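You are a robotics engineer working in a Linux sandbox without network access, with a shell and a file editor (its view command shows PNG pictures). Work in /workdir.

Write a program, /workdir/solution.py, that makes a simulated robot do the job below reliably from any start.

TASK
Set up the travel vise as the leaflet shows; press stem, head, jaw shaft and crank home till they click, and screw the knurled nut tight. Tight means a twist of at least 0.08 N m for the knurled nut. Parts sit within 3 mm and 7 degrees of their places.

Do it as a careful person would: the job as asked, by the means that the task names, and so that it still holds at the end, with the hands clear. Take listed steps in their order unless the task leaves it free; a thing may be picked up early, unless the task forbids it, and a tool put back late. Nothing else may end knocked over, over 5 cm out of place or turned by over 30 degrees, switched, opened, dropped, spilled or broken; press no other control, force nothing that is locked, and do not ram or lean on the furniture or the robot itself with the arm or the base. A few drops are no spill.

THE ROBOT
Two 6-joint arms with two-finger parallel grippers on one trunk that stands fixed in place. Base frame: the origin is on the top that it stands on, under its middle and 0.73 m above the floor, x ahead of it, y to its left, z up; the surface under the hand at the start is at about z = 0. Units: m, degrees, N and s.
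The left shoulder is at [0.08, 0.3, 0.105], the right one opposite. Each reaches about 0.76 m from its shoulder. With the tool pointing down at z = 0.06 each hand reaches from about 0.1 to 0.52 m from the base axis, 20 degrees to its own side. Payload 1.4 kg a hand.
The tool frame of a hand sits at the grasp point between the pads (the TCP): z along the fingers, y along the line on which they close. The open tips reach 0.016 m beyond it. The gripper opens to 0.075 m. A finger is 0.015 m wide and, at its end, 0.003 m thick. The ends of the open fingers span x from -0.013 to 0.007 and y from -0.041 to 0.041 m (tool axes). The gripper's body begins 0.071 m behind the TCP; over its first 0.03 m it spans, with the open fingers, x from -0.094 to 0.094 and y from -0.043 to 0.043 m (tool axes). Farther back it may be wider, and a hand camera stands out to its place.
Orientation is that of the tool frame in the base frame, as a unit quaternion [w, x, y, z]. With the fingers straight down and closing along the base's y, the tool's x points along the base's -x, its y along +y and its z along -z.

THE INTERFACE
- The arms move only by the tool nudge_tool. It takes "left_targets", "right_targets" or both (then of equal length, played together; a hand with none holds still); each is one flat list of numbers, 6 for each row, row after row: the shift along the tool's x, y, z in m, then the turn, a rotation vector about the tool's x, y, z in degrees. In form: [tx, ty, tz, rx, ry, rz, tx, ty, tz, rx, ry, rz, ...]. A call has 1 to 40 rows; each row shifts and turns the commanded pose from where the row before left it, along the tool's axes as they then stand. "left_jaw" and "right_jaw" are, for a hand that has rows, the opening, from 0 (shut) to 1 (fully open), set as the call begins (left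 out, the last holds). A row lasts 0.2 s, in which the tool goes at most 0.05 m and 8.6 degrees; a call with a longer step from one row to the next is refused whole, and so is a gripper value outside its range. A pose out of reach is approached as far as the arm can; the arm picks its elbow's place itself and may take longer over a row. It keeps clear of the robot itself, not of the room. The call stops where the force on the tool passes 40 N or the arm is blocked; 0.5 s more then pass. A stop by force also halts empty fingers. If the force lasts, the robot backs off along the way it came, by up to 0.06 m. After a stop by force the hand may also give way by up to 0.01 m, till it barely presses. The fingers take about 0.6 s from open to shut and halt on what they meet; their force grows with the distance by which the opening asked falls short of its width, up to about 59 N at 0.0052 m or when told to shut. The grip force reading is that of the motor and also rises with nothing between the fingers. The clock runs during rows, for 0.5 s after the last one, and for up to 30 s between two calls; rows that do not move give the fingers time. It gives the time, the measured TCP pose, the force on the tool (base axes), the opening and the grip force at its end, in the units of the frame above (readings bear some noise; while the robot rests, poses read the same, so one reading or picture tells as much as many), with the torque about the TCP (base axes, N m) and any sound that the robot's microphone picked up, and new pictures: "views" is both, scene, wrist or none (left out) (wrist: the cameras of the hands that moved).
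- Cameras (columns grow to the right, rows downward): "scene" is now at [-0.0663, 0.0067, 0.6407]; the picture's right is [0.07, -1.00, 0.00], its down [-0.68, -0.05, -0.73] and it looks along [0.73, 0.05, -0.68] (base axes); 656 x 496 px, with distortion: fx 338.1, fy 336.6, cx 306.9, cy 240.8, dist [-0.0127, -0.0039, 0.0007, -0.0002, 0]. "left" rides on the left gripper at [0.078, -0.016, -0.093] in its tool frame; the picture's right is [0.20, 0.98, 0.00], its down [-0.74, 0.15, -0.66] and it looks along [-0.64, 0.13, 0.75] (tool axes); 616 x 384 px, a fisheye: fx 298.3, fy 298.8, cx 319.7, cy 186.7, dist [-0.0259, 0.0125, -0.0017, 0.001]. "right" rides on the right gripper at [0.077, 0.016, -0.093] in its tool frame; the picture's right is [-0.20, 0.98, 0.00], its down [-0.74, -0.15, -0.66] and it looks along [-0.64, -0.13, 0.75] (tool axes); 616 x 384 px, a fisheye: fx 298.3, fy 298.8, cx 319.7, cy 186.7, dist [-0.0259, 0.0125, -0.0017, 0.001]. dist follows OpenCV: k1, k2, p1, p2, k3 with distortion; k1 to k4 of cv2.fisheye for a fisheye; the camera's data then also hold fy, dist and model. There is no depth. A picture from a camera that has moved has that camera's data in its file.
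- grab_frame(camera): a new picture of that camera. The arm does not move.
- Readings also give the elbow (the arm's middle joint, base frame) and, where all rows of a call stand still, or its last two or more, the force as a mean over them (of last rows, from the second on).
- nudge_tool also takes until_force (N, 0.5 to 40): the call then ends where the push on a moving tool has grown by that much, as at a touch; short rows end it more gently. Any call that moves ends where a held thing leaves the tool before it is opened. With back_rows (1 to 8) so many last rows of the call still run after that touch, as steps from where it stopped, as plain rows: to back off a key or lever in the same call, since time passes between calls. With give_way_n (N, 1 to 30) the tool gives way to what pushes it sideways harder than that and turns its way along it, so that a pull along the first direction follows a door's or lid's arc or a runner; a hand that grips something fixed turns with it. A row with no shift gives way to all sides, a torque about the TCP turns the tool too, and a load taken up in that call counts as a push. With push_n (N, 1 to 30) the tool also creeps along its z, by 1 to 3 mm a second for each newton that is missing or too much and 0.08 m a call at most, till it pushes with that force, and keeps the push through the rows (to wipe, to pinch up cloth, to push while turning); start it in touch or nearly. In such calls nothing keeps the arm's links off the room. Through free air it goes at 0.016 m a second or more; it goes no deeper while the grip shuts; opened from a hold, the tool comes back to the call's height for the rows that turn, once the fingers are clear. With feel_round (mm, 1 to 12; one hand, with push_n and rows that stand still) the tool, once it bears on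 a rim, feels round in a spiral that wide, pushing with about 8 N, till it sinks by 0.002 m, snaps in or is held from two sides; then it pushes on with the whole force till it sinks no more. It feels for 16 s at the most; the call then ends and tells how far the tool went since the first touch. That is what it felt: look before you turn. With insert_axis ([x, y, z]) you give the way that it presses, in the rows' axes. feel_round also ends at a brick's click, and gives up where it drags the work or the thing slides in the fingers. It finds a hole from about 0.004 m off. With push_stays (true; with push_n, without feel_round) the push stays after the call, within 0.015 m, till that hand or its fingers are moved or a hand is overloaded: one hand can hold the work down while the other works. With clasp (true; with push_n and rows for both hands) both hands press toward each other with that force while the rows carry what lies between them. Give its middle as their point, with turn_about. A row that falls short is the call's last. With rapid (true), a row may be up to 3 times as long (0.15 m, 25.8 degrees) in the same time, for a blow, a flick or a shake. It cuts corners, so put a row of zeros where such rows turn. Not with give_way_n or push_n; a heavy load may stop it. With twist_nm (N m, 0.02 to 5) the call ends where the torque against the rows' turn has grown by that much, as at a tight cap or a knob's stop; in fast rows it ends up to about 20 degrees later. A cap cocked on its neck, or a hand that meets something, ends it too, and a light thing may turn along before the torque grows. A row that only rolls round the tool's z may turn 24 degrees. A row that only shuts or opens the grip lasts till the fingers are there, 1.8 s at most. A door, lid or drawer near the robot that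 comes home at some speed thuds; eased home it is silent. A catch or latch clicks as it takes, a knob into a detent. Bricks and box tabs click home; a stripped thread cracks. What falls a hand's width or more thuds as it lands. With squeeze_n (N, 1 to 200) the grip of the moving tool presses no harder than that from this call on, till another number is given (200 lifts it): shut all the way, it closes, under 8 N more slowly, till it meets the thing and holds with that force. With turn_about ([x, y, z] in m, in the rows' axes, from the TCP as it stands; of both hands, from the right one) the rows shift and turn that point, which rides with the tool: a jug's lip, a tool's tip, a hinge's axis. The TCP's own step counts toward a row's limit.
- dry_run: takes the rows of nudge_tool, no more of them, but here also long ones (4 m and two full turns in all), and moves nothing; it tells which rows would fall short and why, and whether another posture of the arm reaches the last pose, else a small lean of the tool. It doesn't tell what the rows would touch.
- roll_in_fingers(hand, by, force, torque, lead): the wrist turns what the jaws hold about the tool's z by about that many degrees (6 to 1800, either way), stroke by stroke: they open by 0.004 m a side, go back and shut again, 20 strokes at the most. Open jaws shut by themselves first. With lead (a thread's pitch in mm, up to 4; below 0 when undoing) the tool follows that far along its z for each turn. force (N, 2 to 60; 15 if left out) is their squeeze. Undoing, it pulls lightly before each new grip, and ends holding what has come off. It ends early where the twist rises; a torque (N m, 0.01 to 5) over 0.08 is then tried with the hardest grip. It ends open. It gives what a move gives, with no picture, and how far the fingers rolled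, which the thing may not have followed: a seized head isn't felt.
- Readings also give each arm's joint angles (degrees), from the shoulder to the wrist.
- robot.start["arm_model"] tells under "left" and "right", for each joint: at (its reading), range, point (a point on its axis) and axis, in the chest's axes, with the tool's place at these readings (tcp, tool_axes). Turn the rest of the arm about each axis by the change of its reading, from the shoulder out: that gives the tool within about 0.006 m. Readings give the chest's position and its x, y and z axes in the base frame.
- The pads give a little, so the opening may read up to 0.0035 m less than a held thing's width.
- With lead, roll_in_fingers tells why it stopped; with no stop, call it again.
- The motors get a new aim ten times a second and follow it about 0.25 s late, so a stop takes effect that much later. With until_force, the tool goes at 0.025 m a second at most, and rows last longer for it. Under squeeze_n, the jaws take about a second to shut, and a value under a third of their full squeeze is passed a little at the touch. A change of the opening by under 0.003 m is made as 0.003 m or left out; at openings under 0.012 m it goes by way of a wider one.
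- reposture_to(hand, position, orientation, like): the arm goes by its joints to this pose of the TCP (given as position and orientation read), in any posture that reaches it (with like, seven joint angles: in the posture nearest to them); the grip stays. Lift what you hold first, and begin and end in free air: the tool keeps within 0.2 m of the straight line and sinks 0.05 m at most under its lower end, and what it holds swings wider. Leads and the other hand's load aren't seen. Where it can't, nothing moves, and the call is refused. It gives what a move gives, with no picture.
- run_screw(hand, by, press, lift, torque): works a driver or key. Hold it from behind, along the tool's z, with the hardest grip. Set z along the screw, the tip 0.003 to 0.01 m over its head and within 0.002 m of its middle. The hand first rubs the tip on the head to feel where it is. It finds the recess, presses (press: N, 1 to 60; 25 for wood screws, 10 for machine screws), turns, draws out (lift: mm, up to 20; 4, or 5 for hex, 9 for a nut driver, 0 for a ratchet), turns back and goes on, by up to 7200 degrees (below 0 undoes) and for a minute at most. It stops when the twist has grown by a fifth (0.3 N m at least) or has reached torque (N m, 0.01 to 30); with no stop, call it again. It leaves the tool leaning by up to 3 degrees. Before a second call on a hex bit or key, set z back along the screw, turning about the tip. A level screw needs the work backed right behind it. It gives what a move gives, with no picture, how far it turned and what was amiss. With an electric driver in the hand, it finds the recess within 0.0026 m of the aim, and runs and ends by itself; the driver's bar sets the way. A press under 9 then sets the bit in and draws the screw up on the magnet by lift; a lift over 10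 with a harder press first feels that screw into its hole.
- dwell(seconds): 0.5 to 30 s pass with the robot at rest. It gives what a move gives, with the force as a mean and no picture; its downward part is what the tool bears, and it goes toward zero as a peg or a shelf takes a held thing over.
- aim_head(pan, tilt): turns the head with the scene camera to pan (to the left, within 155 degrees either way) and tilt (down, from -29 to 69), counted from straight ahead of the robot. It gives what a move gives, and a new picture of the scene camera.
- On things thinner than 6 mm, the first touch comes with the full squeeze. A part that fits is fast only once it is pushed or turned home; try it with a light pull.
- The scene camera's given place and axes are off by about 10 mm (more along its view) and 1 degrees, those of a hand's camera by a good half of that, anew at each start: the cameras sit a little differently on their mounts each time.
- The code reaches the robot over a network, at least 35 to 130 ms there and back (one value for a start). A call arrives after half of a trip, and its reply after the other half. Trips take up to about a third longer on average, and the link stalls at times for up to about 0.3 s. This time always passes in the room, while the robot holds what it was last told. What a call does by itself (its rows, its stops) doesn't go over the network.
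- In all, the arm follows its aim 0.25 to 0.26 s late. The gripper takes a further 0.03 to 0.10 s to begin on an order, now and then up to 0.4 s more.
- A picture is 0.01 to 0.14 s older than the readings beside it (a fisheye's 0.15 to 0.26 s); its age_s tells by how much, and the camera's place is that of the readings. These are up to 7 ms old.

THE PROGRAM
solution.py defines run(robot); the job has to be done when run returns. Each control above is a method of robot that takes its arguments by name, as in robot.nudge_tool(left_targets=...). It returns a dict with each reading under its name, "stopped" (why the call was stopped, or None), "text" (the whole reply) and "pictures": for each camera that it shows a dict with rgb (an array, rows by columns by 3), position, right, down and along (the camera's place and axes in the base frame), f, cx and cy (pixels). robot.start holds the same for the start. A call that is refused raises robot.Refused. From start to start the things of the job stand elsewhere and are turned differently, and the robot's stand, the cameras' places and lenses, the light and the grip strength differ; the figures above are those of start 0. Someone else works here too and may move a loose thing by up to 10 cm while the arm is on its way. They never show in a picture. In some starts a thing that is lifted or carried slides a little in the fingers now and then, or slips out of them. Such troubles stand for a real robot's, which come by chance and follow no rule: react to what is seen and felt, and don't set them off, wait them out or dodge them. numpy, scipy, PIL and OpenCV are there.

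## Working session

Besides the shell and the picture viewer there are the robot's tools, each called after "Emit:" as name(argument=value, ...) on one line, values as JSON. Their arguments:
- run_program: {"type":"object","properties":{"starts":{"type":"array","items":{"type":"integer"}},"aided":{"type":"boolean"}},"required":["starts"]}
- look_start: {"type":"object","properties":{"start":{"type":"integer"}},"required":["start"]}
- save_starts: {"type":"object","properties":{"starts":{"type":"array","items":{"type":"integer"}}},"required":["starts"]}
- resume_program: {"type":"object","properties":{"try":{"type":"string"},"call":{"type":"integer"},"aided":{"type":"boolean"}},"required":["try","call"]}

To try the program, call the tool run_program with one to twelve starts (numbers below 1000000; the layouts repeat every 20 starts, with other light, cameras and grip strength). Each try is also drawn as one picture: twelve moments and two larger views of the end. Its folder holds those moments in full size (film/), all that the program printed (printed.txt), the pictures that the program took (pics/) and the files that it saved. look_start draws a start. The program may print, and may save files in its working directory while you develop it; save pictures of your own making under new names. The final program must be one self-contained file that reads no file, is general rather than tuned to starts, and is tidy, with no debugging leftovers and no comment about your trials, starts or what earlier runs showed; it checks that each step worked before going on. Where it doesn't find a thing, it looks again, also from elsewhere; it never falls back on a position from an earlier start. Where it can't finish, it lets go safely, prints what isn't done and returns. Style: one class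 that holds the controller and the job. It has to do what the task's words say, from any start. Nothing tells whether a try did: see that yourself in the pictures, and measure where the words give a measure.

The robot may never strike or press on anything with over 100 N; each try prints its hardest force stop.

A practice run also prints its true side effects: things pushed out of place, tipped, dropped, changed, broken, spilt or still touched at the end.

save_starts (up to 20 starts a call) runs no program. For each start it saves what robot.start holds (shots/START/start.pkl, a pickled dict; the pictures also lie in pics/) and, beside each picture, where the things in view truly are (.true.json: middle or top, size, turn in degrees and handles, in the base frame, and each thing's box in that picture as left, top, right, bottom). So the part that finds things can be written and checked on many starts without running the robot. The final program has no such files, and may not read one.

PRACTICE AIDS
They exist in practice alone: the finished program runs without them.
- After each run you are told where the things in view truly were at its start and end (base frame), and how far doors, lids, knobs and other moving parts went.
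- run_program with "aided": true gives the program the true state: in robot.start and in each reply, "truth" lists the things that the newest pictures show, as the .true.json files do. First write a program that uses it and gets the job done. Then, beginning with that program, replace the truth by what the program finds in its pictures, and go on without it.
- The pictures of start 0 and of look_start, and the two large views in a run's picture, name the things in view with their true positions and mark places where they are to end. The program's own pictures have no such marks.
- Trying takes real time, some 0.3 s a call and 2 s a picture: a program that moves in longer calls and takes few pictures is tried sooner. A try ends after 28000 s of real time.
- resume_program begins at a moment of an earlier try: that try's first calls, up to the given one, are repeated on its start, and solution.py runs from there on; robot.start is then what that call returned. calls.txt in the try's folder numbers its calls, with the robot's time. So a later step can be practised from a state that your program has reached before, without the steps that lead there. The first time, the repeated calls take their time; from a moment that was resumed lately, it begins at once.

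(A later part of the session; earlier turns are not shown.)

```bash
cd /workdir && sed -n 914,1400p solution.py
```

```text
class ViseBuilder:
    """Keeps a filtered picture of the arms and the parts, plans and drives the arms, and does the job.
    A step that fails raises RuntimeError."""

    def __init__(self, robot):
        self.robot, self.now = robot, robot.start
        self.things, self.arms, self.slots = {}, {}, {}
        self.covariance = np.zeros((0, 0))
        self.random = np.random.default_rng(0)
        self.patches, self.misleading, self.done, self.fumbled = [], [], [], set()
        self.site, self.helper, self.steady_aim, self.move, self.clicked = SITE, None, None, None, set()
        self.staged, self.last_places = {name: [] for name in LOOKS}, {}
        self.penalties = {name: np.zeros((len(HANDS), len(grips.poses))) for name, grips in GRIPS.items()}
        for hand in HANDS:
            data = robot.start['arm_model'][hand]
            base = (np.array(robot.start['chest position']) + data['point'][0]) * [1, 1, 0]
            q = angles_for(base, self.tool_reading(hand))
            lens = view_of(robot.start['pictures'][hand])
            limits = np.radians(data['range'])[JOINTS].T
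            self.arms[hand] = Record(base=base, limits=limits, bounds=limits + INSET, q=q, aim=q, trail=[],
                                     trim=np.zeros(6), offset=np.zeros(6), play=np.zeros(6), opening=WIDEST,
                                     burden=0, lens=lens)
            self.reset((hand, 'offset'), np.diag(np.radians([1.4, 0.6, 0.7, 2.2, 2.0, 2.2]) ** 2))
            self.reset((hand, 'play'), np.diag(PLAY ** 2))
            mount = inverse(self.tool_reading(hand)) @ lens.read
            self.attach(EYES[hand], hand, mount, spread(0.35, [3.5, 3.5, 7]))

    # ------------------------------------------------------------ what is known

    def tool_reading(self, hand):
        rotation = Rotation.from_quat(np.roll(self.now[hand + '_orientation'], -1)).as_matrix()
        return pose(rotation, self.now[hand + '_position'])

    def reset(self, key, covariance):
        """Gives six states of the filter a new covariance, tied to no others."""
        if key not in self.slots:
            self.slots[key] = slice(len(self.covariance), len(self.covariance) + 6)
            self.covariance = np.pad(self.covariance, (0, 6))
        slot = self.slots[key]
        self.covariance[slot], self.covariance[:, slot] = 0, 0
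        self.covariance[slot, slot] = covariance

    def attach(self, name, parent, local, covariance):
        self.things[name] = Record(parent=parent, local=local, rough=False, laid=False)
        self.reset(name, covariance)

    def angles(self, hand):
        arm = self.arms[hand]
        return arm.q + arm.offset + arm.play

    def world(self, name):
        if name is None:
            return np.eye(4)
        if name in HANDS:
            return tool_at(self.arms[name].base, self.angles(name))
        return self.world(self.things[name].parent) @ self.things[name].local

    def sensitivity(self, name):
        """How the filter's states move a thing, as a twist in the base frame."""
        if name in self.things:
            rows = self.sensitivity(self.things[name].parent)
            rows[:, self.slots[name]] = adjoint(self.world(name))
            return rows
        rows = np.zeros((6, len(self.covariance)))
        if name in HANDS:
            for kind in ('offset', 'play'):
                rows[:, self.slots[name, kind]] = jacobian(self.arms[name].base, self.angles(name))
        return rows

    def relative(self, name, frame):
        """How the filter's states move a thing against a frame, as a twist in its own."""
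        return adjoint(inverse(self.world(name))) @ (self.sensitivity(name) - self.sensitivity(frame))

    def doubt(self, name, frame):
        rows = self.relative(name, frame)
        return rows @ self.covariance @ rows.T

    def update(self, rows, information, pull):
        """The filter's step for a measurement in information form."""
        cross = self.covariance @ rows.T
        gain = cross @ np.linalg.inv(np.eye(6) + information @ rows @ cross)
        change = gain @ pull
        self.covariance -= gain @ information @ cross.T
        self.covariance = (self.covariance + self.covariance.T) / 2
        for key, thing in self.things.items():
            thing.local = thing.local @ from_twist(change[self.slots[key]])
        for hand, arm in self.arms.items():
            arm.offset = arm.offset + change[self.slots[hand, 'offset']]
            arm.play = arm.play + change[self.slots[hand, 'play']]

    def absorb(self, name, eye, fit):
        """Takes a fit into the filter, trusting it no further than the models are exact."""
        twist = to_twist(inverse(self.world(name)) @ self.world(eye) @ fit.place)
        middle = np.average(fit.seen.points, axis=0, weights=fit.seen.weights)
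        toward = inverse(fit.place)[:3, 3] - middle
        distance, size = np.linalg.norm(toward), np.linalg.norm(fit.seen.points - middle, axis=1).mean()
        floor = spread(0.1 + 0.4 * MM * distance / size / DEG / 0.1, 0.8 * distance)
        floor[3:, 3:] += np.outer(toward, toward) * (0.002 + 0.15 * MM / size) ** 2
        floor = adjoint(shift(middle)) @ floor @ adjoint(shift(middle)).T
        soften = np.linalg.inv(np.eye(6) + fit.information @ floor)
        self.update(self.relative(name, eye), soften @ fit.information, soften @ (fit.information @ twist + fit.pull))

    def lay(self, name, world, degrees, millimetres):
        """Notes that a part rests on the table, in the stance that is nearest to a pose."""
        look = LOOKS[name]
        ground = self.ground(carry(world, MODELS[name].middle)[None, :2])[0] if name in self.fumbled else 0
        stance = min(look.stances + look.knocked,
                     key=lambda stance: np.linalg.norm(stance.pose[2] - world[2] + [0, 0, 0, ground]))
        level = shift(ground * Z) @ turn(Z, heading(world @ inverse(stance.pose))) @ stance.pose
        level[:2, 3] += (carry(world, look.anchor) - carry(level, look.anchor))[:2]
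        lean = 0.2 if abs(stance.pose[2, 2]) > 0.99 or name == 'head' else 1.5
        covariance = table_spread(level, look.anchor, degrees, millimetres, max(lean, self.askew(name)))
        if stance.stand and stance.stand not in self.things:
            self.attach(stance.stand, None, level, covariance)
            self.attach(name, stance.stand, np.eye(4), spread(0.4, 0.5))
        else:
            self.attach(name, None, level, covariance)
        self.things[name].laid = True

    def askew(self, name):
        """By how many degrees and mm a part may be off its stance; one that has fallen may lean on something."""
        return np.clip(60 * MODELS[name].radius, 1, 4) if name in self.fumbled else 0.1

    def ground(self, points):
        """The height on which a fallen part rests at each of these places: the table's, or the pedestal's."""
        if 'pedestal' not in self.done or 'pedestal' not in self.things:
            return np.zeros(len(points))
        own = carry(inverse(self.world('pedestal')), np.c_[points, np.full(len(points), PLATE / 2)])
        return PLATE * (depth_in(MODELS['pedestal'].solids, own) > 0)

    def forget(self, name):
        """Drops what is known of a part, and of the stand that it is in."""
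        parent = self.things.pop(name).parent
        if parent in STANDS:
            del self.things[parent]

    def loosen(self, name, covariance):
        self.covariance[self.slots[name], self.slots[name]] += covariance

    def reframe(self, name, change):
        """Turns the model of a part into a pose that looks the same."""
        slot, back = self.slots[name], adjoint(inverse(change))
        self.things[name].local = self.things[name].local @ change
        self.covariance[slot] = back @ self.covariance[slot]
        self.covariance[:, slot] = self.covariance[:, slot] @ back.T

    def held(self, hand):
        return next((name for name in LOOKS if name in self.things and self.things[name].parent == hand), None)

    def rough(self, name):
        """Whether a thing, or what stands in it, has been seen only from afar."""
        return any(thing.rough for key, thing in self.things.items() if name in (key, thing.parent))

    def bodies(self):
        return [name for name in self.things if name not in EYES.values() and self.located(name)]

    def located(self, name):
        return name in (None, *HANDS) or name in self.things and self.located(self.things[name].parent)

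    def shape(self, name):
        return MODELS[name.split()[0]]

    def clutter(self):
        """Obstacles for the foreign things. They shift with what is learnt about the scene camera's pose."""
        eye = self.world(EYES['scene'])
        return [(patch.solids, shift(carry(eye, at_height(eye, patch.ray, 0))), 2 * MM) for patch in self.patches]

    def keep_clutter(self, wanted):
        self.patches = [patch for patch, item in zip(self.patches, self.clutter()) if wanted(*item[:2])]

    def arm_solids(self, hand, parked=False):
        frames = chain(self.arms[hand].base, PARKED[hand] if parked else self.angles(hand))
        return [(solids, frames[k]) for k, solids in LINKS[hand].items()] + [
            (FINGERS[side], frames[6] @ shift(side * Y * self.arms[hand].opening / 2)) for side in (1, -1)]

    # ------------------------------------------------------------ seeing

    def picture(self, camera):
        return view_of(self.robot.grab_frame(camera=camera)['pictures'][camera])

    def screens(self, camera, target=None, eye=None):
        """All that may hide a thing from a camera."""
        back = inverse(self.world(EYES[camera]) if eye is None else eye)
        found = [screen_of(MAST + MOUNTS, back, 8 * MM)] if camera == 'scene' else []
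        for hand in HANDS:
            solids = self.arm_solids(hand)
            if hand == camera:
                own = inverse(self.things[EYES[hand]].local) @ inverse(self.world(hand))
                found += [screen_of(s[:1] if s is LINKS[hand][6] else s, own @ at, 0.7 * MM) for s, at in solids[-3:]]
            else:
                found += [screen_of(s, back @ at, (6 if camera == 'scene' else 2) * MM) for s, at in solids]
        return found + [screen_of(self.shape(name).solids, back @ self.world(name),
                                  3 * MM if camera == 'scene' and target not in self.things else -0.3 * MM)
                        for name in self.bodies() if name != target
                        and not (name in STANDS and target in self.things and self.things[target].rough)]

    def track(self, view, camera, name):
        """Fits a known thing. True if it is there, False if it should show and doesn't, None if it is out of sight."""
        eye, shape, others = EYES[camera], self.shape(name), self.screens(camera, name)
        prior = inverse(self.world(eye)) @ self.world(name)
        seen = outline(view, shape, prior, others)
        if seen.weights.sum() < 50 or seen.share < 0.2:
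            return None
        parent, extra = self.things[name].parent, np.zeros((6, 6))
        covariance = self.doubt(name, eye) + spread(0.3, 0.4)
        fit = match(view, shape, prior, covariance, others)
        if quality(fit) < 0.78 and name in LOOKS and parent in (None, *HANDS):
            pads = adjoint(inverse(self.things[name].local) @ shift(PAD))
            loose = (pads @ spread([6, 8, 4], [4, 1, 4]) @ pads.T if parent else
                     table_spread(self.world(name), LOOKS[name].anchor, 8, 6, self.askew(name)))
            moved = match(view, shape, prior, covariance + loose, others)
            if quality(moved) > max(quality(fit) + 0.06, SURE + 0.04):
                fit, extra = moved, loose
        if quality(fit) < DOUBTFUL:
            return False if seen.share > 0.5 else None
        if quality(fit) < SURE and np.greater(gap(prior, fit.place), (2.5 * MM, 3)).any():
            return None
        self.loosen(name, extra)
        self.absorb(name, eye, fit)
        return True

    def look(self, camera, *first, view=None):
        """Takes a picture and fits all that is known and near. Gives the picture, with what was seen in it."""
        view = view or self.picture(camera)
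        eye = self.world(EYES[camera])[:3, 3]
        near = [name for name in self.bodies() if name in LOOKS and not self.rough(name)
                and (camera == 'scene' or np.linalg.norm(self.world(name)[:3, 3] - eye) < 0.3)]
        near.sort(key=lambda name: -self.shape(name).radius)
        view.seen = {name: self.track(view, camera, name) for name in dict.fromkeys([*first, *near])}
        return view

    def calibrate(self, hand):
        """Finds how the hand's camera sits from how it sees the open fingers."""
        view, eye = self.arms[hand].lens, EYES[hand]
        shape, prior = open_fingers(self.now[hand + '_gripper_width']), inverse(self.things[eye].local)
        fit = match(view, shape, prior, self.doubt(hand, eye), particles=2500)
        if quality(fit) > SURE:
            self.absorb(hand, eye, fit)

    def spot(self, view, camera, name, near=0 * X, reach=1.0, knocked=False):
        """Looks for a part in a picture, within a reach of a place, and notes where it is."""
        def wanted(points):
            chosen = ((points > REGION[0] - [0.13 * knocked, 0]) & (points < REGION[1])).all(-1)
            chosen &= np.linalg.norm(points - near[:2], axis=1) < reach
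            chosen &= (self.ground(points) == height) | (not knocked)
            for place in [place for wrong, place in self.misleading if wrong == name and camera == 'scene']:
                chosen &= np.linalg.norm(points - place[:2], axis=1) > 0.025
            return chosen
        look, eye, known = LOOKS[name], EYES[camera], self.things.get(name)
        stances = [stance for stance in look.stances if stance.stand not in self.things or known and known.parent]
        fits, knocked = [], knocked or not stances
        for height in (0, PLATE)[:1 + knocked]:
            fits += detect(view, shift(-height * Z) @ self.world(eye), look, stances + knocked * look.knocked,
                           self.screens(camera, name), wanted, 14 if knocked else 8, max(self.askew(name), 1.5))
        fit = max(fits, key=lambda fit: fit.worth, default=None)
        if not fit or fit.worth < (0.5 if camera == 'scene' else SURE):
            return False
        fit.world = self.world(eye) @ fit.place
        if (not known or np.greater(gap(self.world(name), fit.world), (0.03, 12)).any()
                or knocked and abs(self.world(name)[2, 3] - fit.world[2, 3]) > 0.01):
            if known:
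                self.forget(name)
            self.lay(name, fit.world, 20, 30)
            spots = carry(fit.world, fit.stance.shape.spots) * [1, 1, 0] + 2 * MM * Z
            self.keep_clutter(lambda solids, place: (depth_in(solids, spots - place[:3, 3]) > 0).mean() < 0.15)
        self.absorb(name, eye, fit)
        self.things[name].rough = np.linalg.norm(fit.place[:3, 3]) > 0.27
        if self.things[name].rough:
            self.loosen(self.things[name].parent or name, table_spread(fit.world, look.anchor, 3, 2, self.askew(name)))
        return True

    def overview(self):
        """Parks the arms and finds the leaflets and the parts from above."""
        for hand in HANDS:
            self.calibrate(hand)
        rise = np.radians([0, -15, 0, 0, 0, 0])
        self.drive({hand: self.rows_along(hand, [arm.q, arm.q + rise, PARKED[hand]])
                    for hand, arm in self.arms.items()})
        view = view_of(self.robot.aim_head(pan=0, tilt=52)['pictures']['scene'])
        self.attach(EYES['scene'], None, view.read, spread(0.5, [5, 5, 10]))
        for k, fit in enumerate(find_leaflets(view, view.read, self.screens('scene'))):
            world = view.read @ fit.place
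            level = shift(world[:3, 3] * [1, 1, 0]) @ turn(Z, heading(world))
            self.attach(f'leaflet {k}', None, level, spread([0.2, 0.5, 3], [30, 30, 1]))
            self.absorb(f'leaflet {k}', EYES['scene'], fit)
        for name in LOOKS:
            self.spot(view, 'scene', name)
        self.patches = find_clutter(view, self.world(EYES['scene']), self.screens('scene'))

    # ------------------------------------------------------------ driving

    def drive(self, paths, **options):
        """Sends the arms through commanded joint angles, one row for each, or more where a step is too long."""
        paths = {hand: self.spaced(hand, path) for hand, path in paths.items()}
        count = max(map(len, paths.values()))
        for first in range(0, count, 40):
            rows, parts = {}, {}
            for hand, path in paths.items():
                arm = self.arms[hand]
                parts[hand] = [arm.aim] + [path[min(k, len(path) - 1)] for k in range(first, min(first + 40, count))]
                tools = tool_at(arm.base, np.array(parts[hand]))
                twists = np.array([to_twist(inverse(a) @ b) for a, b in zip(tools, tools[1:])])
                rows[hand + '_targets'] = np.c_[twists[:, 3:], twists[:, :3] / DEG].ravel().tolist()
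            self.note(self.robot.nudge_tool(**rows, **options))
            for hand, part in parts.items():
                self.arms[hand].aim = part[-1]
            shortfalls = re.findall(r'short by ([\d.]+) m and ([\d.]+) deg', self.now['text'])
            if self.now['stopped'] or 'out of reach' in self.now['text']:
                for hand in paths:
                    self.arms[hand].aim, self.arms[hand].trim = self.arms[hand].q, np.zeros(6)
                if self.now['stopped'] or not shortfalls or (np.array(shortfalls, float) > (0.008, 3)).any():
                    raise RuntimeError(self.now['stopped'] or 'a pose was out of reach')

    def spaced(self, hand, path):
        """The path within the joints' ends, with its long steps split up."""
        arm, rows = self.arms[hand], []
        path = np.clip(path, *(arm.limits + [[DEG / 2], [-DEG / 2]]))
        for a, b in zip([arm.aim, *path], path):
            size = np.max(np.divide(gap(tool_at(arm.base, a), tool_at(arm.base, b)), (0.049, 8.5)))
            rows += list(np.linspace(a, b, 2 if size < 1 else int(2 * size) + 2)[1:])
        return rows

    def note(self, reply):
        """Takes in the readings. The joints' play is drawn anew as far as they have moved. Along its shaft, the vise
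        goes with a hand that steadies it."""
        if self.steady_aim is not None:
            before, self.now = carry(self.tool_reading(self.helper), PAD), reply
            vise, moved = self.things['pedestal'], carry(self.tool_reading(self.helper), PAD) - before
            vise.local = vise.local @ shift(X * (vise.local[:3, 0] @ moved))
        self.now = reply
        if re.search('heard:.*(snap|click)', reply['text']):
            self.clicked.update(filter(None, map(self.held, HANDS)))
        for hand, arm in self.arms.items():
            q, slot = angles_for(arm.base, self.tool_reading(hand)), self.slots[hand, 'play']
            kept = np.exp(-np.abs(q - arm.q).max() / (12 * DEG))
            self.covariance[slot] *= kept
            self.covariance[:, slot] *= kept
            self.covariance[slot, slot] += (1 - kept ** 2) * np.diag(PLAY ** 2)
            arm.q, arm.play, arm.opening = q, arm.play * kept, reply[hand + '_gripper_width']
        for name in self.bodies():
            self.loosen(name, spread(0.02, 0.02))

    def rows_along(self, hand, corners, pace=1.0):
        """Rows through corners in joint space, slow at the ends of each stretch."""
        rows = []
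        for a, b in zip(corners, corners[1:]):
            tools = tool_at(self.arms[hand].base, np.linspace(a, b, 21))
            steps = np.array([gap(s, t) for s, t in zip(tools, tools[1:])]).max(0) * 20
            count = int(max(steps[0] / 0.045, steps[1] / 8, np.abs(b - a).max() / (10 * DEG)) / pace * 1.3) + 2
            t = np.arange(1, count + 1) / count
            rows += list(a + np.outer(t - 0.28 * np.sin(2 * np.pi * t) / (2 * np.pi), b - a)) + [b]
        return rows

    def give(self, hand, q, force, point):
        """The angles by which the soft joints give under a force at a point of the tool."""
        base = self.arms[hand].base
        return jacobian(base, q).T @ np.r_[np.cross(carry(tool_at(base, q), point), force), force] / STIFFNESS

    def command(self, hand, q):
        """The command that brings the joints to these angles with the load that the hand bears."""
        arm, name = self.arms[hand], self.held(hand)
        sag = self.give(hand, q, -arm.burden * Z, carry(self.things[name].local, MODELS[name].middle)) if name else 0
        return q - arm.offset - arm.play + arm.trim - sag

    def command_for(self, hand, tool):
        return self.command(hand, angles_for(self.arms[hand].base, tool))

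    def line(self, hand, tool, step=0.012):
        """Rows that take the tool straight to a pose."""
        arm = self.arms[hand]
        start, end = tool_at(arm.base, np.array([arm.aim, self.command_for(hand, tool)]))
        twist = to_twist(inverse(start) @ end)
        count = int(max(np.linalg.norm(twist[3:]) / step, np.linalg.norm(twist[:3]) / (5 * DEG))) + 1
        return angles_for(arm.base, np.array([start @ from_twist(twist * (k + 1) / count) for k in range(count)]))

    def glide(self, hand, tool, step=0.012, gain=0.5):
        """Goes straight to a pose, and trims the next command by a share of the miss. Gives the miss, as a twist."""
        arm = self.arms[hand]
        self.drive({hand: self.line(hand, tool, step)})
        arm.trim = np.clip(arm.trim + gain * (angles_for(arm.base, tool) - self.angles(hand)), -4 * DEG, 4 * DEG)
        return to_twist(inverse(tool) @ self.world(hand))

    def settle(self, hand, tool, within=0.8 * MM, tries=6):
        for k in range(tries):
            miss = self.glide(hand, tool, gain=0.7 if k < 2 else 0.5)
            if np.linalg.norm(miss[3:]) < within and np.linalg.norm(miss[:3]) < 700 * within * DEG:
                return

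    def set_jaw(self, hand, opening, **options):
        self.drive({hand: [self.arms[hand].aim]}, **{hand + '_jaw': min(opening / WIDEST, 1.0)}, **options)

    # ------------------------------------------------------------ planning

    def obstacles(self, hand, skip=()):
        """Solids that an arm has to keep clear of, each with its pose and an extra margin. If the other arm is to be
        skipped, it counts as parked."""
        found = [(self.shape(name).solids, self.world(name), 6 * MM if self.rough(name) else 0)
                 for name in self.bodies() if name not in skip and self.things[name].parent != hand]
        other, margin = other_hand(hand), 4 * MM if self.steady_aim is not None else 15 * MM
        found += [(solids, place, margin) for solids, place in self.arm_solids(other, other in skip)]
        return found + [(MAST[:1], np.eye(4), 4 * MM), (MAST[1:] + MOUNTS, np.eye(4), ALOOF)]

    def clearance(self, hand, q, opening, obstacles, load=None, floor=0):
        """How far an arm stays from the table, the obstacles and itself, for each of a stack of joint angles.
        A load is a part's name and its pose in the hand; the table counts as lower by the floor."""
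        frames = chain(self.arms[hand].base, q)
        sets = {**LINK_BALLS[hand], 6: hand_balls(hand, opening)}
        if load:
            sets[6] = np.vstack([sets[6], np.c_[carry(load[1], LOAD_BALLS[load[0]][:, :3]), LOAD_BALLS[load[0]][:, 3]]])
        spheres = {k: np.concatenate([b[:, :3] @ frames[:, k, :3, :3].transpose(0, 2, 1) + frames[:, k, None, :3, 3],
                                      np.broadcast_to(b[:, 3:], (len(q), len(b), 1))], -1) for k, b in sets.items()}
        moving = np.concatenate([spheres[k] for k in (1, 2, 3, 6)], 1)
        least = (moving[..., 2] - moving[..., 3]).min(1) + floor
        for solids, place, margin in obstacles:
            corners = carry(place, np.vstack([s.corners for s in solids]))
            reach = moving[..., 3:] + margin + 0.03
            near = ((moving[..., :3] > corners.min(0) - reach) & (moving[..., :3] < corners.max(0) + reach)).all(-1)
            if near.any():
                apart = distance_to(solids, place, moving[near][:, None], margin + 0.03) - margin
                np.minimum.at(least, np.nonzero(near)[0], apart)
        for k in (0, 1):
            own = (spheres[6][..., :3] - frames[:, k, None, :3, 3]) @ frames[:, k, :3, :3]
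            apart = distance_to(LINKS[hand][k], np.eye(4), np.concatenate([own, spheres[6][..., 3:]], -1))
            least = np.minimum(least, apart - ALOOF)
        wrist = np.linalg.norm(frames[:, 5, :2, 3] - self.arms[hand].base[:2], axis=1)
        return np.minimum(np.minimum(least, wrist - 0.04), 0.03)

    def strain(self, hand, tools):
        """A cost for each of a stack of tool poses: it grows near the joints' ends and where the hand's body is low."""
        arm = self.arms[hand]
        q = angles_for(arm.base, tools) - arm.offset
        room = np.minimum(q - arm.limits[0], arm.limits[1] - q) / DEG
        room[..., 2] = np.minimum(room[..., 2], q[..., 2] / DEG - 22)
        corners = np.vstack([s.corners for s in LINKS[hand][6]])
        lowest = (tools[..., 2, :3] @ corners.T).min(-1) + tools[..., 2, 3]
        wrist = np.linalg.norm(tools[..., :2, 3] - tools[..., :2, :3] @ TIP - arm.base[:2], axis=-1)
        cost = (ramp(room, 22, 0) ** 2).sum(-1) + 1.5 * ramp(lowest, 0.055, 0.01) + 2 * ramp(wrist, 0.14, 0.07)
        return np.where((room.min(-1) > 2.5) & (lowest > 0.012) & (wrist > 0.07), cost, np.inf)

    def load(self, hand):
        name = self.held(hand)
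        return name and (name, self.things[name].local)

    def route(self, hand, goal, opening, margin, effort):
        """Corners in joint space of a clear way to the goal: straight, by raised places, or found by random trees
        with an effort. A load is carried low."""
        arm, obstacles, load = self.arms[hand], self.obstacles(hand) + self.clutter(), self.load(hand)
        ends = np.array([self.angles(hand), goal])
        places, rooms = tool_at(arm.base, ends)[:, :3, 3], self.clearance(hand, ends, opening, obstacles, load)
        if rooms[1] < -3 * MM:
            return None
        known = {}

        def clear(a, b):
            key = a.tobytes(), b.tobytes()
            if key not in known:
                q = np.linspace(a, b, int(np.abs(b - a).max() / (3 * DEG)) + 4)
                away = np.linalg.norm(tool_at(arm.base, q)[:, None, :3, 3] - places, axis=2)
                needed = np.minimum((rooms - 2 * MM + 0.15 * away).min(1), margin)
                known[key] = all((self.clearance(hand, q[k::3], opening, obstacles, load) >= needed[k::3]).all()
                                 for k in range(3))
            return known[key]

        def raised(q):
            tool = tool_at(arm.base, q)
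            tools = np.array([shift(up * Z) @ tool @ shift(-back * Z)
                              for up, back in ((0.04, 0), (0, 0.05), (0.09, 0), (0, 0.11), (0.07, 0.06), (0.16, 0))])
            options = [*angles_for(arm.base, tools), *(q - np.radians([0, k, 0, 0, 0, 0]) for k in (15, 30))]
            return [[q]] + [[q, option] for option in np.clip(options, *arm.bounds)]

        def length(path):
            steps = np.abs(np.diff(path, axis=0) * [1, 1, 1, 0.6, 0.6, 0.4]).max(1) + 0.15
            return steps.sum() + (4 * tool_at(arm.base, np.array(path))[:, 2, 3].max() if load else 0)

        def passes(path):
            legs = list(zip(path, path[1:]))
            return all(clear(a, b) for a, b in legs[:1] + legs[::-1])

        trees = [raised(q) for q in ends]
        trees[0] += [[ends[0], *arm.trail[:k + 1]] for k in range(len(arm.trail))]
        path = next(filter(passes, sorted((a + b[::-1] for a, b in itertools.product(*trees)), key=length)), None)
        path = path or self.grow(hand, [list(filter(passes, tree)) for tree in trees], clear, effort)
        corners = path and path[:1]
        while path and len(path) > 1:
            path = path[next((k for k in range(len(path) - 1, 1, -1) if clear(path[0], path[k])), 1):]
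            corners.append(path[0])
        return corners
```

```bash
cd /workdir && sed -n 1400,1880p solution.py
```

```text
        return corners

    def grow(self, hand, trees, clear, effort):
        """Lets two trees of clear paths grow at random until they meet. Gives the path from root to root, or None."""
        ends = np.array([tree[0][0] for tree in trees])
        for k in range(effort):
            middle = (ends[k % 2], ends.mean(0), PARKED[hand])[k % 3]
            target = np.clip(middle + self.random.normal(size=6) * 30 * DEG, *self.arms[hand].bounds)
            branch = min(trees[k % 2], key=lambda branch: np.linalg.norm(branch[-1] - target))
            stride = min(self.random.uniform(0.1, 0.9), np.linalg.norm(target - branch[-1]))
            q = branch[-1] + stride * unit(target - branch[-1])
            high = self.held(hand) and tool_at(self.arms[hand].base, q)[2, 3] > 0.2 + k / 2000
            if not high and clear(branch[-1], q):
                trees[k % 2].append(branch + [q])
                facing = min(trees[1 - k % 2], key=lambda branch: np.linalg.norm(branch[-1] - q))
                if clear(q, facing[-1]):
                    return (branch + [q] + facing[::-1])[::1 - 2 * (k % 2)]
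        return None

    def way_to(self, hand, goal, opening, effort=600, needed=True):
        """A route, or None; the other arm is parked first if it is idle and in the way. One that is needed may be
        narrow."""
        other, width = other_hand(hand), opening or self.arms[hand].opening
        idle = goal is not PARKED[hand] and not self.held(other) and other != self.helper
        crowd = [(solids, place, 0.04) for solids, place in self.arm_solids(other)]
        path = None
        if not idle or self.clearance(hand, goal[None], width, crowd, self.load(hand), floor=1) > 0.02:
            path = self.route(hand, goal, width, 0.016, 0 if idle else effort)
        if path is None and idle:
            self.park(other)
            path = self.route(hand, goal, width, 0.016, effort)
        return path or needed and self.route(hand, goal, width, 0.005, 2 * effort)

    def follow(self, hand, path, opening):
        arm = self.arms[hand]
        corners = [arm.aim] + [self.command(hand, q) for q in path[1:]]
        arm.trail = path[-2::-1]
        jaw = {} if opening is None else {hand + '_jaw': min(opening / WIDEST, 1.0)}
        self.drive({hand: self.rows_along(hand, corners, 0.6 if self.held(hand) else 0.9)}, **jaw)

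    def travel(self, hand, goal, opening=None):
        """Takes an arm to joint angles, or its tool to a pose."""
        path = self.way_to(hand, angles_for(self.arms[hand].base, goal) if goal.ndim == 2 else goal, opening)
        if not path:
            raise RuntimeError(f'the {hand} arm found no clear way')
        self.follow(hand, path, opening)

    def park(self, hand):
        if np.abs(self.angles(hand) - PARKED[hand]).max() > 8 * DEG:
            self.travel(hand, PARKED[hand])

    def reachable(self, hand, tool):
        """A pose, turned about the TCP as far as the ends of the joints need it to be."""
        arm, weights = self.arms[hand], np.array([0.01, 0.01, 0.01, 1, 1, 1])
        low, high = arm.limits + arm.offset + np.radians([[3, 3, 20, 3, 3, 3], [-3] * 6])
        q = angles_for(arm.base, tool)
        for _ in range(6 * ((q < low) | (q > high)).any()):
            q = np.clip(q, low, high)
            free, back = (q > low) & (q < high), inverse(tool_at(arm.base, q))
            rows = weights[:, None] * (adjoint(back) @ jacobian(arm.base, q))[:, free]
            q[free] += np.clip(np.linalg.lstsq(rows, weights * to_twist(back @ tool), rcond=None)[0], -0.3, 0.3)
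        return tool_at(arm.base, np.clip(q, low, high))

    def aim_camera(self, hand, points, name, distance, slope, across=0 * X):
        """Brings a hand's camera to where it sees points, looking down by the sine of a slope and across a direction.
        False if there is no such place."""
        arm, mount, middle = self.arms[hand], self.things[EYES[hand]].local, points.mean(0)
        swing = np.arctan2(*(middle - arm.base)[1::-1])
        angles = np.radians(list(itertools.product(range(60, 200, 10), range(-60, 61, 15), range(-90, 91, 30))))
        tools = np.tile(np.eye(4), (len(angles), 1, 1))
        tools[:, :3, :3] = (rotations(Z, swing) @ rotations(Y, angles[:, 0]) @ rotations(X, angles[:, 1])
                            @ rotations(Z, angles[:, 2]))
        sight = unit(np.array([-0.38, -0.09 * np.sign(mount[1, 3]), 0.92]))
        tools[:, :3, 3] = middle - tools[:, :3, :3] @ (mount[:3, 3] + distance * sight)
        q, sights = angles_for(arm.base, tools), tools[:, :3, :3] @ sight
        costs = self.strain(hand, tools) + 0.2 * np.abs(q - arm.q).sum(1) + 8 * ramp(np.abs(q[:, 0]), 1.4, 2.2)
        costs += 4 * np.abs(sights[:, 2] + slope) + 3 * (unit(sights[:, :2]) @ unit(across[:2])) ** 4
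        obstacles, options = self.obstacles(hand) + self.clutter(), [(np.inf, None)] * 8
        for k in np.argsort(costs)[:200]:
            promising = costs[k] < min(options[7][0], options[0][0] + 3)
            if promising and self.clearance(hand, q[k:k + 1], WIDEST, obstacles) > 0.02:
                eye = tools[k] @ mount
                seen = carry(inverse(eye), points)
                lost = hidden(seen, self.screens(hand, name, eye)) | ~in_picture(arm.lens, seen)
                options = sorted(options + [(costs[k] + 6 * lost.mean(), k)], key=lambda option: option[0])
        for (cost, k), effort in zip(options[:8] + options[:4], [0] * 8 + [400] * 4):
            path = cost < np.inf and self.way_to(hand, q[k], WIDEST, effort, False)
            if path:
                self.follow(hand, path, WIDEST)
                return True
        return False

    def seats(self, name):
        """The poses in which a part may sit in the vise."""
        if name == 'pedestal':
            return [self.site]
        fit = FITS[name]
        parent = self.world(fit.parent) if fit.parent in self.done else self.seats(fit.parent)[0]
        return [parent @ seat for seat in fit.seats]

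    def lying(self, name):
        """The pose of a part to plan with: clear of the table, even if it seems to reach into it."""
        return shift(max(0.7 * MM - carry(self.world(name), HULLS[name])[:, 2].min(), 0) * Z) @ self.world(name)

    def room_on_table(self, name, places, keep_site_free=True):
        """How far a part at each of these poses is from all else on the table."""
        shape = LOAD_BALLS[name]
        spheres = np.concatenate([shape[:, :3] @ places[:, :3, :3].transpose(0, 2, 1) + places[:, None, :3, 3],
                                  np.broadcast_to(shape[:, 3:], (len(places), len(shape), 1))], -1)
        solids = [(self.shape(other).solids, self.world(other)) for other in self.bodies()
                  if other != name and self.things[other].parent not in HANDS]
        solids += [item[:2] for item in self.clutter()] + keep_site_free * [(WORK_ROOM, self.site)]
        solids += [(MAST + MOUNTS, np.eye(4))]
        return np.min([distance_to(*item, spheres, 0.04) for item in solids], axis=0)

    def stages(self, name):
        """Free poses on the table at which a part can be set down, with a cost for being near other things or
        near where it was set down before."""
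        look, middle = LOOKS[name], MODELS[name].middle
        stances = look.stances + look.knocked * (name in self.fumbled or bool(look.stances[0].stand))
        stances = [shift(-carry(stance.pose, middle) * [1, 1, 0]) @ stance.pose
                   for stance in stances if not stance.stand]
        places = np.array([shift([x, y, 0]) @ turn(Z, yaw) @ stance
                           for x in np.arange(0.17, 0.43, 0.05) for y in np.arange(-0.25, 0.21, 0.05)
                           for stance in stances for yaw in range(0, 360, 30)])
        room = self.room_on_table(name, places)
        chosen = np.argsort(self.random.uniform(0, 0.004, len(room)) - room)[:max(300, 150 * len(stances))]
        chosen = chosen[room[chosen] > 0.012]
        middles = places[chosen, :3] @ np.r_[middle, 1]
        used = sum(np.linalg.norm(middles - point, axis=1) < 0.06 for point in self.staged[name])
        return places[chosen], ramp(room[chosen], 0.04, 0.01) + used

    def passable(self, name, hand, grips, k, tool, back, more=(), graze=1 * MM):
        """The opening with which the hand can take or leave a part in a grip at a tool pose, or None. It carries it
        as far as back, and keeps clear of some more obstacles; the balls round it may graze things."""
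        base = self.arms[hand].base
        obstacles = self.obstacles(hand, (name, other_hand(hand))) + self.clutter() + list(more)
        q = angles_for(base, np.array([shift(t * back) @ tool for t in (0, 0.3, 0.6, 1)]))
        if self.clearance(hand, q, grips.widths[k], obstacles).min() < -graze:
            return None
        q = angles_for(base, np.array([self.reachable(hand, tool @ shift(-t * HOVER * Z)) for t in (0, 0.3, 0.6, 1)]))
        obstacles.append((MODELS[name].solids, tool @ inverse(grips.poses[k]), 0))
        for extra, needed in ((0.024, 3 * MM), (0.016, 1 * MM), (0.012, -graze)):
            rooms = self.clearance(hand, q, min(grips.widths[k] + extra, WIDEST), obstacles, floor=needed + 1 * MM)
            if rooms.min() > needed and rooms[-1] > 4 * MM:
                return min(grips.widths[k] + extra, WIDEST)
        return None

    def handling(self, name, places, back=LIFT * Z, lean=0):
        """What it costs each hand to hold a part in each grip at these places, and to move back from there by a vector.
        With a lean, the part is turned by that about the line of the pads and stands on an edge."""
        grips = GRIPS[name]
        local = grips.poses @ shift(PAD) @ turn(Y, lean) @ shift(-PAD)
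        ups, drops = np.einsum('pi,kij->pkj', places[:, 2], local), np.zeros((len(places), len(local)))
        if lean:
            rows, stance = np.unique(np.round(places[:, 2], 6), axis=0, return_inverse=True)
            heights = np.einsum('pi,kij->pkj', rows, local @ np.linalg.inv(grips.poses))
            drops = ((heights[..., :3] @ HULLS[name].T).min(-1) + heights[..., 3])[stance.ravel()]
        tips = ups[..., 3] - drops + 0.016 * ups[..., 2] - np.abs(ups[..., 1]) * (grips.widths / 2 + 0.008)
        body = ups[..., 3] - drops - 0.061 * ups[..., 2] - 0.08 * np.abs(ups[..., 0])
        p, k = np.nonzero((tips - 5 * MM * np.abs(ups[..., 0]) + 2 * MM * ups[..., 0] > 1.5 * MM) & (body > 0.01))

        def tool(place, grip):
            return places[place] @ local[grip] - drops[place, grip][..., None, None] * (shift(Z) - np.eye(4))
        tools, costs = tool(p, k), np.full((len(places), len(HANDS), len(local)), np.inf, np.float32)
        for h, hand in enumerate(HANDS):
            costs[p, h, k] = self.strain(hand, tools) + 0.5 * self.strain(hand, shift(back) @ tools)
        return Record(back=back, costs=costs, tool=tool, openings={})

    def plan(self, name, aside=False):
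        """The first of the cheapest moves that bring a part to its seat: the hand, the grip, the opening, and either
        the seat's number or the place on the table where it is to be gripped anew. None if there is no such move."""
        grips, fit, seats = GRIPS[name], FITS.get(name), np.array(self.seats(name))
        rolls = range(0, 360, 15 if name == 'nut' and self.world(name)[2, 2] < 0.9 else 360)
        first = self.handling(name, self.lying(name) @ np.array([turn(Z, roll) for roll in rolls]))
        last = self.handling(name, seats, seats[0, :3, :3] @ -fit.way * (fit.travel + 0.012) if fit else LIFT * Z)
        first.costs += grips.costs + self.penalties[name]
        last.costs += self.fitting_costs(name, seats) + self.penalties[name]
        entered = self.entered(name)
        if entered:
            last.costs[np.argsort([gap(seat, self.world(name))[1] for seat in seats])[1:]] = np.inf
        takes, leaves = None, []

        def least(costs):
            return tuple(np.unravel_index(np.argmin(costs), costs.shape))

        def holds(step, index):
            place, hand, k = index
            if index not in step.openings:
                step.openings[index] = self.passable(name, HANDS[hand], grips, k, step.tool(place, k), step.back)
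            if step.openings[index] is None:
                step.costs[index] = np.inf
            return step.openings[index]

        for _ in range(1200):
            held, lying = [np.minimum(last.costs.min(0), 20 if aside else np.inf)], [None]
            if takes is None and not entered and (aside or (first.costs + held[0]).min() > REGRIP + 1.5):
                stages, crowding = self.stages(name)
                takes = self.handling(name, stages)
                takes.costs += grips.costs
                for lean in range(-LEANS.get(name, 0), LEANS.get(name, 0) + 1, 10):
                    leaves.append(self.handling(name, stages, lean=lean))
                    leaves[-1].costs += crowding[:, None, None] + REGRIP + abs(lean) / 8
            if takes:
                leaving = np.minimum.reduce([leave.costs for leave in leaves])
                for _ in range(3):
                    lying.append((takes.costs + held[-1]).min((1, 2)))
                    held.append((leaving + lying[-1][:, None, None]).min(0))
            totals = first.costs.min(0) + held
            totals[0] += np.inf if aside else 0
            regrips, hand, k = least(totals)
            if totals.min() == np.inf:
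                break
            roll = np.argmin(first.costs[:, hand, k])
            steps = [(first, (roll, hand, k))]
            for left in range(regrips, 0, -1):
                index = (np.argmin(leaving[:, hand, k] + lying[left]), hand, k)
                hand, k = least(takes.costs[index[0]] + held[left - 1])
                steps += [(min(leaves, key=lambda leave: leave.costs[index]), index), (takes, (index[0], hand, k))]
            steps.append((last, (np.argmin(last.costs[:, hand, k]), hand, k)))
            if all([holds(*step) for step in steps[:2 if aside else None]]):
                step, (place, hand, k) = steps[1]
                self.reframe(name, turn(Z, rolls[roll]))
                return Record(name=name, hand=HANDS[hand], grip=k, opening=holds(*steps[0]),
                              seat=place if step is last else None,
                              place=step.tool(place, k) @ inverse(grips.poses[k]))
        return None

    def plan_haul(self, name):
        """A pinch that lifts a part where no proper grip fits, best one in which it can be laid down as it was laid
        out: the hand, the grip, the opening, and the point that the fingers close on."""
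        grips = loose_grips(name, self.lying(name))
        tools = self.lying(name) @ grips.poses
        costs = np.array([self.strain(hand, tools) + self.strain(hand, shift(LIFT * Z) @ tools) for hand in HANDS])
        costs += grips.costs + 4 * ramp(overturned(name, -grips.poses[:, :3, 2]), 55, 135)
        costs += self.random.uniform(0, 1, costs.shape)
        order = np.unravel_index(np.argsort(costs, axis=None)[:np.isfinite(costs).sum()], costs.shape)
        for graze, (h, k) in itertools.product((1 * MM, 4.5 * MM), zip(*order)):
            opening = self.passable(name, HANDS[h], grips, k, tools[k], LIFT * Z, graze=graze)
            if opening:
                return HANDS[h], grips.poses[k], opening, grips.handles[k]
        spheres = np.r_[carry(self.world(name), MODELS[name].middle), MODELS[name].radius][None]
        self.keep_clutter(lambda solids, place: distance_to(solids, place, spheres) > 0.03)
        raise RuntimeError(f'the {name} lies where no hand can get at it')

    def fitting_costs(self, name, seats):
        """What speaks against each grip for putting a part in its seat: a finger that is in the way, a hand that leaves
        no room for the bracing one, or a wrist that can't turn the nut to and fro."""
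        poses = GRIPS[name].poses
        costs = np.zeros((len(seats), 2, len(poses)))
        if name in FITS:
            costs[..., np.abs(poses[:, :3, 1] @ FITS[name].way) > 0.9] = np.inf
        if name in BRACING:
            lean, least = np.arcsin(np.clip(poses[:, :3, 2] @ FITS[name].way, -1, 1)) / DEG, BRACING[name].lean
            costs += np.where(lean < least, np.inf, ramp(lean, least + 15, least))
            costs += 3 * np.abs((seats[:, None] @ poses)[:, None, :, 2, 1])
            costs[:, HANDS.index(BRACING[name].hand)] = np.inf
        if name in STEEPEST:
            costs += np.where(steep(name, poses), 0, 2 if name == 'stem' and not self.entered(name) else np.inf)
        if name == 'nut':
            for sign, (stroke, most) in itertools.product((-1, 1), ((SHORTEST_STROKE + 10, np.inf), (STROKE, 1.5))):
                turned_seats = seats @ turn(Z, sign * stroke / 2)
                costs += np.minimum(self.handling(name, turned_seats, FITS[name].travel * Z).costs / 2, most)
        return costs

    # ------------------------------------------------------------ finding

    def nearest_hands(self, point):
        """The free hands, the nearest first."""
        return sorted((hand for hand in HANDS if not self.held(hand) and hand != self.helper),
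                      key=lambda hand: np.linalg.norm(self.arms[hand].base - point))

    def visit(self, points, name=None, distance=0.18, slope=0.8, across=0 * X):
        """Brings a free hand's camera to where it sees points. Gives the hand, or None."""
        hands = self.nearest_hands(points.mean(0))
        for attempt, hand in enumerate(hands[:1] + hands):
            if attempt and other_hand(hand) in hands:
                self.park(other_hand(hand))
            if self.aim_camera(hand, points, name, distance, slope, across):
                return hand
        return None

    def confirm(self, name, knocked=False):
        """Looks closely at the place where a part is thought to be, from two sides if need be, and follows it if it
        lies farther off. What was taken for another part in the same place is forgotten."""
        shape, first, across = MODELS[name], carry(self.world(name), LOOKS[name].anchor), 0 * X
        for _ in range(4):
            point, points = carry(self.world(name), LOOKS[name].anchor), carry(self.world(name), shape.spots[::6])
            hand = self.visit(points, name, 0.16 + shape.radius, 0.8, across)
            view = hand and self.look(hand)
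            if not (hand and any(self.spot(view, hand, name, point, reach, knocked) for reach in (0.06, 0.17))):
                if not hand or across.any():
                    break
                across = point - self.world(EYES[hand])[:3, 3]
            elif np.linalg.norm(carry(self.world(name), LOOKS[name].anchor) - point) < 0.04:
                self.things[name].rough = False
                if self.things[name].parent == 'cradle':
                    self.fit_cradle(view, hand)
                for other in [other for other in LOOKS if other in self.things and self.things[other].rough]:
                    if np.linalg.norm(carry(self.world(other), LOOKS[other].anchor) - point) < 0.015:
                        self.forget(other)
                return True
        self.misleading.append((name, first))
        self.forget(name)
        return False

    def fit_cradle(self, view, hand):
        """Finds the cradle under the shaft, which may have slid along it."""
        apart = np.zeros(len(self.covariance))
        apart[[self.slots['cradle'].start + 3, self.slots['shaft'].start + 3]] = 0.012, -0.012
        self.covariance += np.outer(apart, apart)
        self.track(view, hand, 'cradle')

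    def outlooks(self, last):
        """Pictures in which to look for a lost part, each with the reach round its last place that is searched in it:
        from above, then from the hands, there first and then all over the table."""
        for hand in self.nearest_hands(0 * X):
            self.park(hand)
        for reach in (0.2, 1):
            yield 'scene', self.picture('scene'), reach
        for place in [last * [1, 1, 0], *sorted(LOOKOUTS, key=lambda place: np.linalg.norm(place - last))]:
            hand = self.visit(place[None], distance=0.28)
            if hand:
                yield hand, self.look(hand), 1

    def find_in_vise(self, name):
        """Looks whether a part has stayed in its seat, or somewhere on its way there."""
        fit, shape = FITS[name], MODELS[name]
        seats = [fit.seats[0] @ shift(-depth * fit.way) for depth in np.arange(0.003, fit.travel, 0.01)]
        points = np.vstack([carry(self.world(fit.parent) @ seat, shape.spots[::25]) for seat in seats])
        hand = self.visit(points, None, 0.2)
        if not hand:
            return False
        view, loose = self.look(hand), spread(3, 1 + 4 * np.abs(fit.way))
        place = inverse(self.world(EYES[hand])) @ self.world(fit.parent)
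        best = max((match(view, shape, place @ seat, 2 * loose, self.screens(hand)) for seat in seats), key=quality)
        if quality(best) < SURE + 0.05 or best.seen.share < 0.3:
            return False
        self.attach(name, fit.parent, inverse(place) @ best.place, loose)
        self.absorb(name, EYES[hand], best)
        return True

    def perches(self, name, hand, place):
        """The likeliest poses, round a place, in which a hand's picture shows a part resting on other things."""
        view, eye, fits = self.look(hand), self.world(EYES[hand]), []
        stances = [resting(name, up) for up in (SPHERE if LOOKS[name].knocked else [Z, *SPHERE[-6:]])]
        for height in np.arange(4) * 0.025:
            fits += detect(view, shift(-height * Z) @ eye, LOOKS[name], stances, self.screens(hand, name),
                           lambda points: np.linalg.norm(points - place[:2], axis=1) < 0.13, 12, TUMBLED)
        worlds = [eye @ fit.place for fit in sorted(fits, key=lambda fit: -fit.worth) if fit.worth > SURE - 0.03]
        return [world for world in worlds if abs(self.room_on_table(name, world[None], False)[0]) < 0.012
                and carry(world, HULLS[name])[:, 2].min() > -8 * MM][:5]

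    def step_aside(self, name, world, hand):
        """Brings a camera to where it sees a part from another side than this hand's does. Gives its hand, or None."""
        points = carry(world, MODELS[name].spots[::6])
        across = points.mean(0) - self.world(EYES[hand])[:3, 3]
        return self.visit(points, name, 0.16 + MODELS[name].radius, 0.7, across)

    def find_perched(self, name, place):
        """Looks round a place for a part that rests on other things, in any attitude. What one picture suggests has to
        show from two more sides."""
        about, known = adjoint(shift(LOOKS[name].anchor)), [self.world(name)] if name in self.things else []
        loose = about @ spread(8, 6) @ about.T
        for across in around(Z, X, (0, 90, 45))[:1 if known else 3]:
            hand = self.visit(np.array([[*place[:2], z] for z in (0.01, 0.04, 0.07)]), name, 0.26, 0.75, across)
            guesses = hand and known + self.perches(name, hand, place)
            hand = guesses and self.step_aside(name, guesses[0], hand)
            if not hand:
                continue
            view, eye = self.look(hand), self.world(EYES[hand])
            fit = max((match(view, MODELS[name], inverse(eye) @ guess, loose, self.screens(hand, name), 1500)
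                       for guess in guesses), key=quality)
            if quality(fit) > SURE and fit.seen.share > 0.3:
                self.attach(name, None, eye @ fit.place, loose)
                self.absorb(name, EYES[hand], fit)
                self.loosen(name, loose / 9)
                hand = self.step_aside(name, self.world(name), hand)
                if hand and self.look(hand, name).seen[name] or known:
                    return True
                self.forget(name)
        return False

    def orient_nut(self):
        """Looks at one end of the nut, and turns its model over if the dark hole says so."""
        shape, nut = MODELS['nut'], self.things['nut']
        hand = self.visit(carry(nut.local, shape.spots[::6]), 'nut', 0.17, 0.7, np.cross(nut.local[:3, 2], Z))
        view = hand and self.look(hand, 'nut')
        if hand and view.seen['nut']:
            place = inverse(self.world(EYES[hand])) @ nut.local
            facing = place[:3, 2] @ unit(place[:3, 3])
            middle, rim = (carry(place, ring(Z, 0, radius) * MM + (facing < 0) * 2 * shape.middle) for radius in (1, 6))
            holed = np.divide(*(np.median(sample(view.rgb, project(view, points))) for points in (middle, rim))) < 0.65
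            if abs(facing) > 0.35 and not hidden(middle, self.screens(hand, 'nut')).any() and holed != (facing > 0):
                self.reframe('nut', shift(shape.middle) @ turn(X, 180) @ shift(-shape.middle))

    def hunt(self, name):
        """Looks for a part wherever it may have got to. True once it is found."""
        knocked, last = name in self.fumbled, self.last_places.get(name, 0.35 * X)
        if knocked and name in FITS and FITS[name].parent in self.done and self.find_in_vise(name):
            return True
        for k, (camera, view, reach) in enumerate(self.outlooks(last)):
            if self.spot(view, camera, name, last, reach, knocked) and self.confirm(name, knocked):
                return True
            if knocked and k == 3 and self.find_perched(name, last):
                return True
        return knocked and self.find_perched(name, carry(self.site, 0.06 * X))

    def find(self, name):
        """Makes sure of where a part is."""
        if name in self.things and not self.things[name].rough:
            return
        if name in self.things and self.things[name].parent in self.done:
            self.forget(name)
        if not (name in self.things and self.confirm(name, name in self.fumbled) or self.hunt(name)):
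            self.misleading = []
            self.fumbled.add(name)
            raise RuntimeError(f'the {name} was not found')
        if name in self.fumbled and self.things[name].parent is None:
            if self.things[name].laid and self.room_on_table(name, self.world(name)[None], False)[0] < 1 * MM:
                self.find_perched(name, carry(self.world(name), LOOKS[name].anchor))
            if name == 'nut':
                self.orient_nut()

    # ------------------------------------------------------------ taking and leaving

    def withdraw(self, hand):
        """Draws a hand back along its fingers."""
        self.glide(hand, self.reachable(hand, self.world(hand) @ shift(-HOVER * Z)), 0.008, gain=0)

    def missing(self, view, name):
        """Whether a part should show in a picture and doesn't, nor anything that is joined to it. If so, it has to be
        looked for anew."""
        whole = self.done if name in self.done else [name]
        verdicts = [view.seen.get(part) for part in whole]
        if False in verdicts and True not in verdicts:
            self.things[whole[0]].rough = True
        return self.things[whole[0]].rough

    def reach_for(self, hand, name, grip, opening):
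        """Brings the open fingers round a part. False if it is not where it was."""
        planned = self.world(name)
        self.travel(hand, self.reachable(hand, planned @ grip @ shift(-HOVER * Z)), opening)
        for back in (HOVER, HOVER / 2):
            self.settle(hand, self.reachable(hand, self.world(name) @ grip @ shift(-back * Z)), 2 * MM, 3)
            if self.missing(self.look(hand, name), name):
                return False
            if np.greater(gap(planned @ grip, self.world(name) @ grip), (0.012, 10 if name != 'nut' else 180)).any():
                return False
        self.glide(hand, self.world(name) @ grip @ shift(-4 * MM * Z), 0.005)
        self.settle(hand, self.world(name) @ grip)
        return True

    def shut(self, hand, width, force=200):
        """Grips something of a width; if the fingers find something else, they open again and withdraw."""
        opening = self.arms[hand].opening
        self.set_jaw(hand, 0, squeeze_n=force)
        if -4.5 * MM < self.arms[hand].opening - width < 2 * MM:
            return True
        self.set_jaw(hand, opening)
        self.withdraw(hand)
        return False

    def spurn(self, move):
        """Makes those grips less welcome that are turned like the one of a failed move, or close on the same place."""
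        poses = GRIPS[move.name].poses @ shift(PAD)
        alike = np.einsum('kij,ij->k', poses[:, :3, :3], poses[move.grip, :3, :3]) > 2.9
        near = np.linalg.norm(poses[:, :3, 3] - poses[move.grip, :3, 3], axis=1) < 5 * MM
        self.penalties[move.name][HANDS.index(move.hand)] += alike + 0.2 * near

    def pick(self, name, move):
        """Grips a part and lifts it. False if it was not where it was thought to be."""
        hand, grip, width = move.hand, GRIPS[name].poses[move.grip], GRIPS[name].widths[move.grip]
        if not self.reach_for(hand, name, grip, move.opening):
            return False
        miss = (inverse(self.world(name) @ grip) @ self.world(hand))[:3, 3] * [1, 0, 1]
        if not self.shut(hand, width):
            self.things[name].rough = True
            self.spurn(move)
            return False
        pads, droop = adjoint(grip @ shift(PAD)), 6 if name == 'pedestal' else 1.5
```

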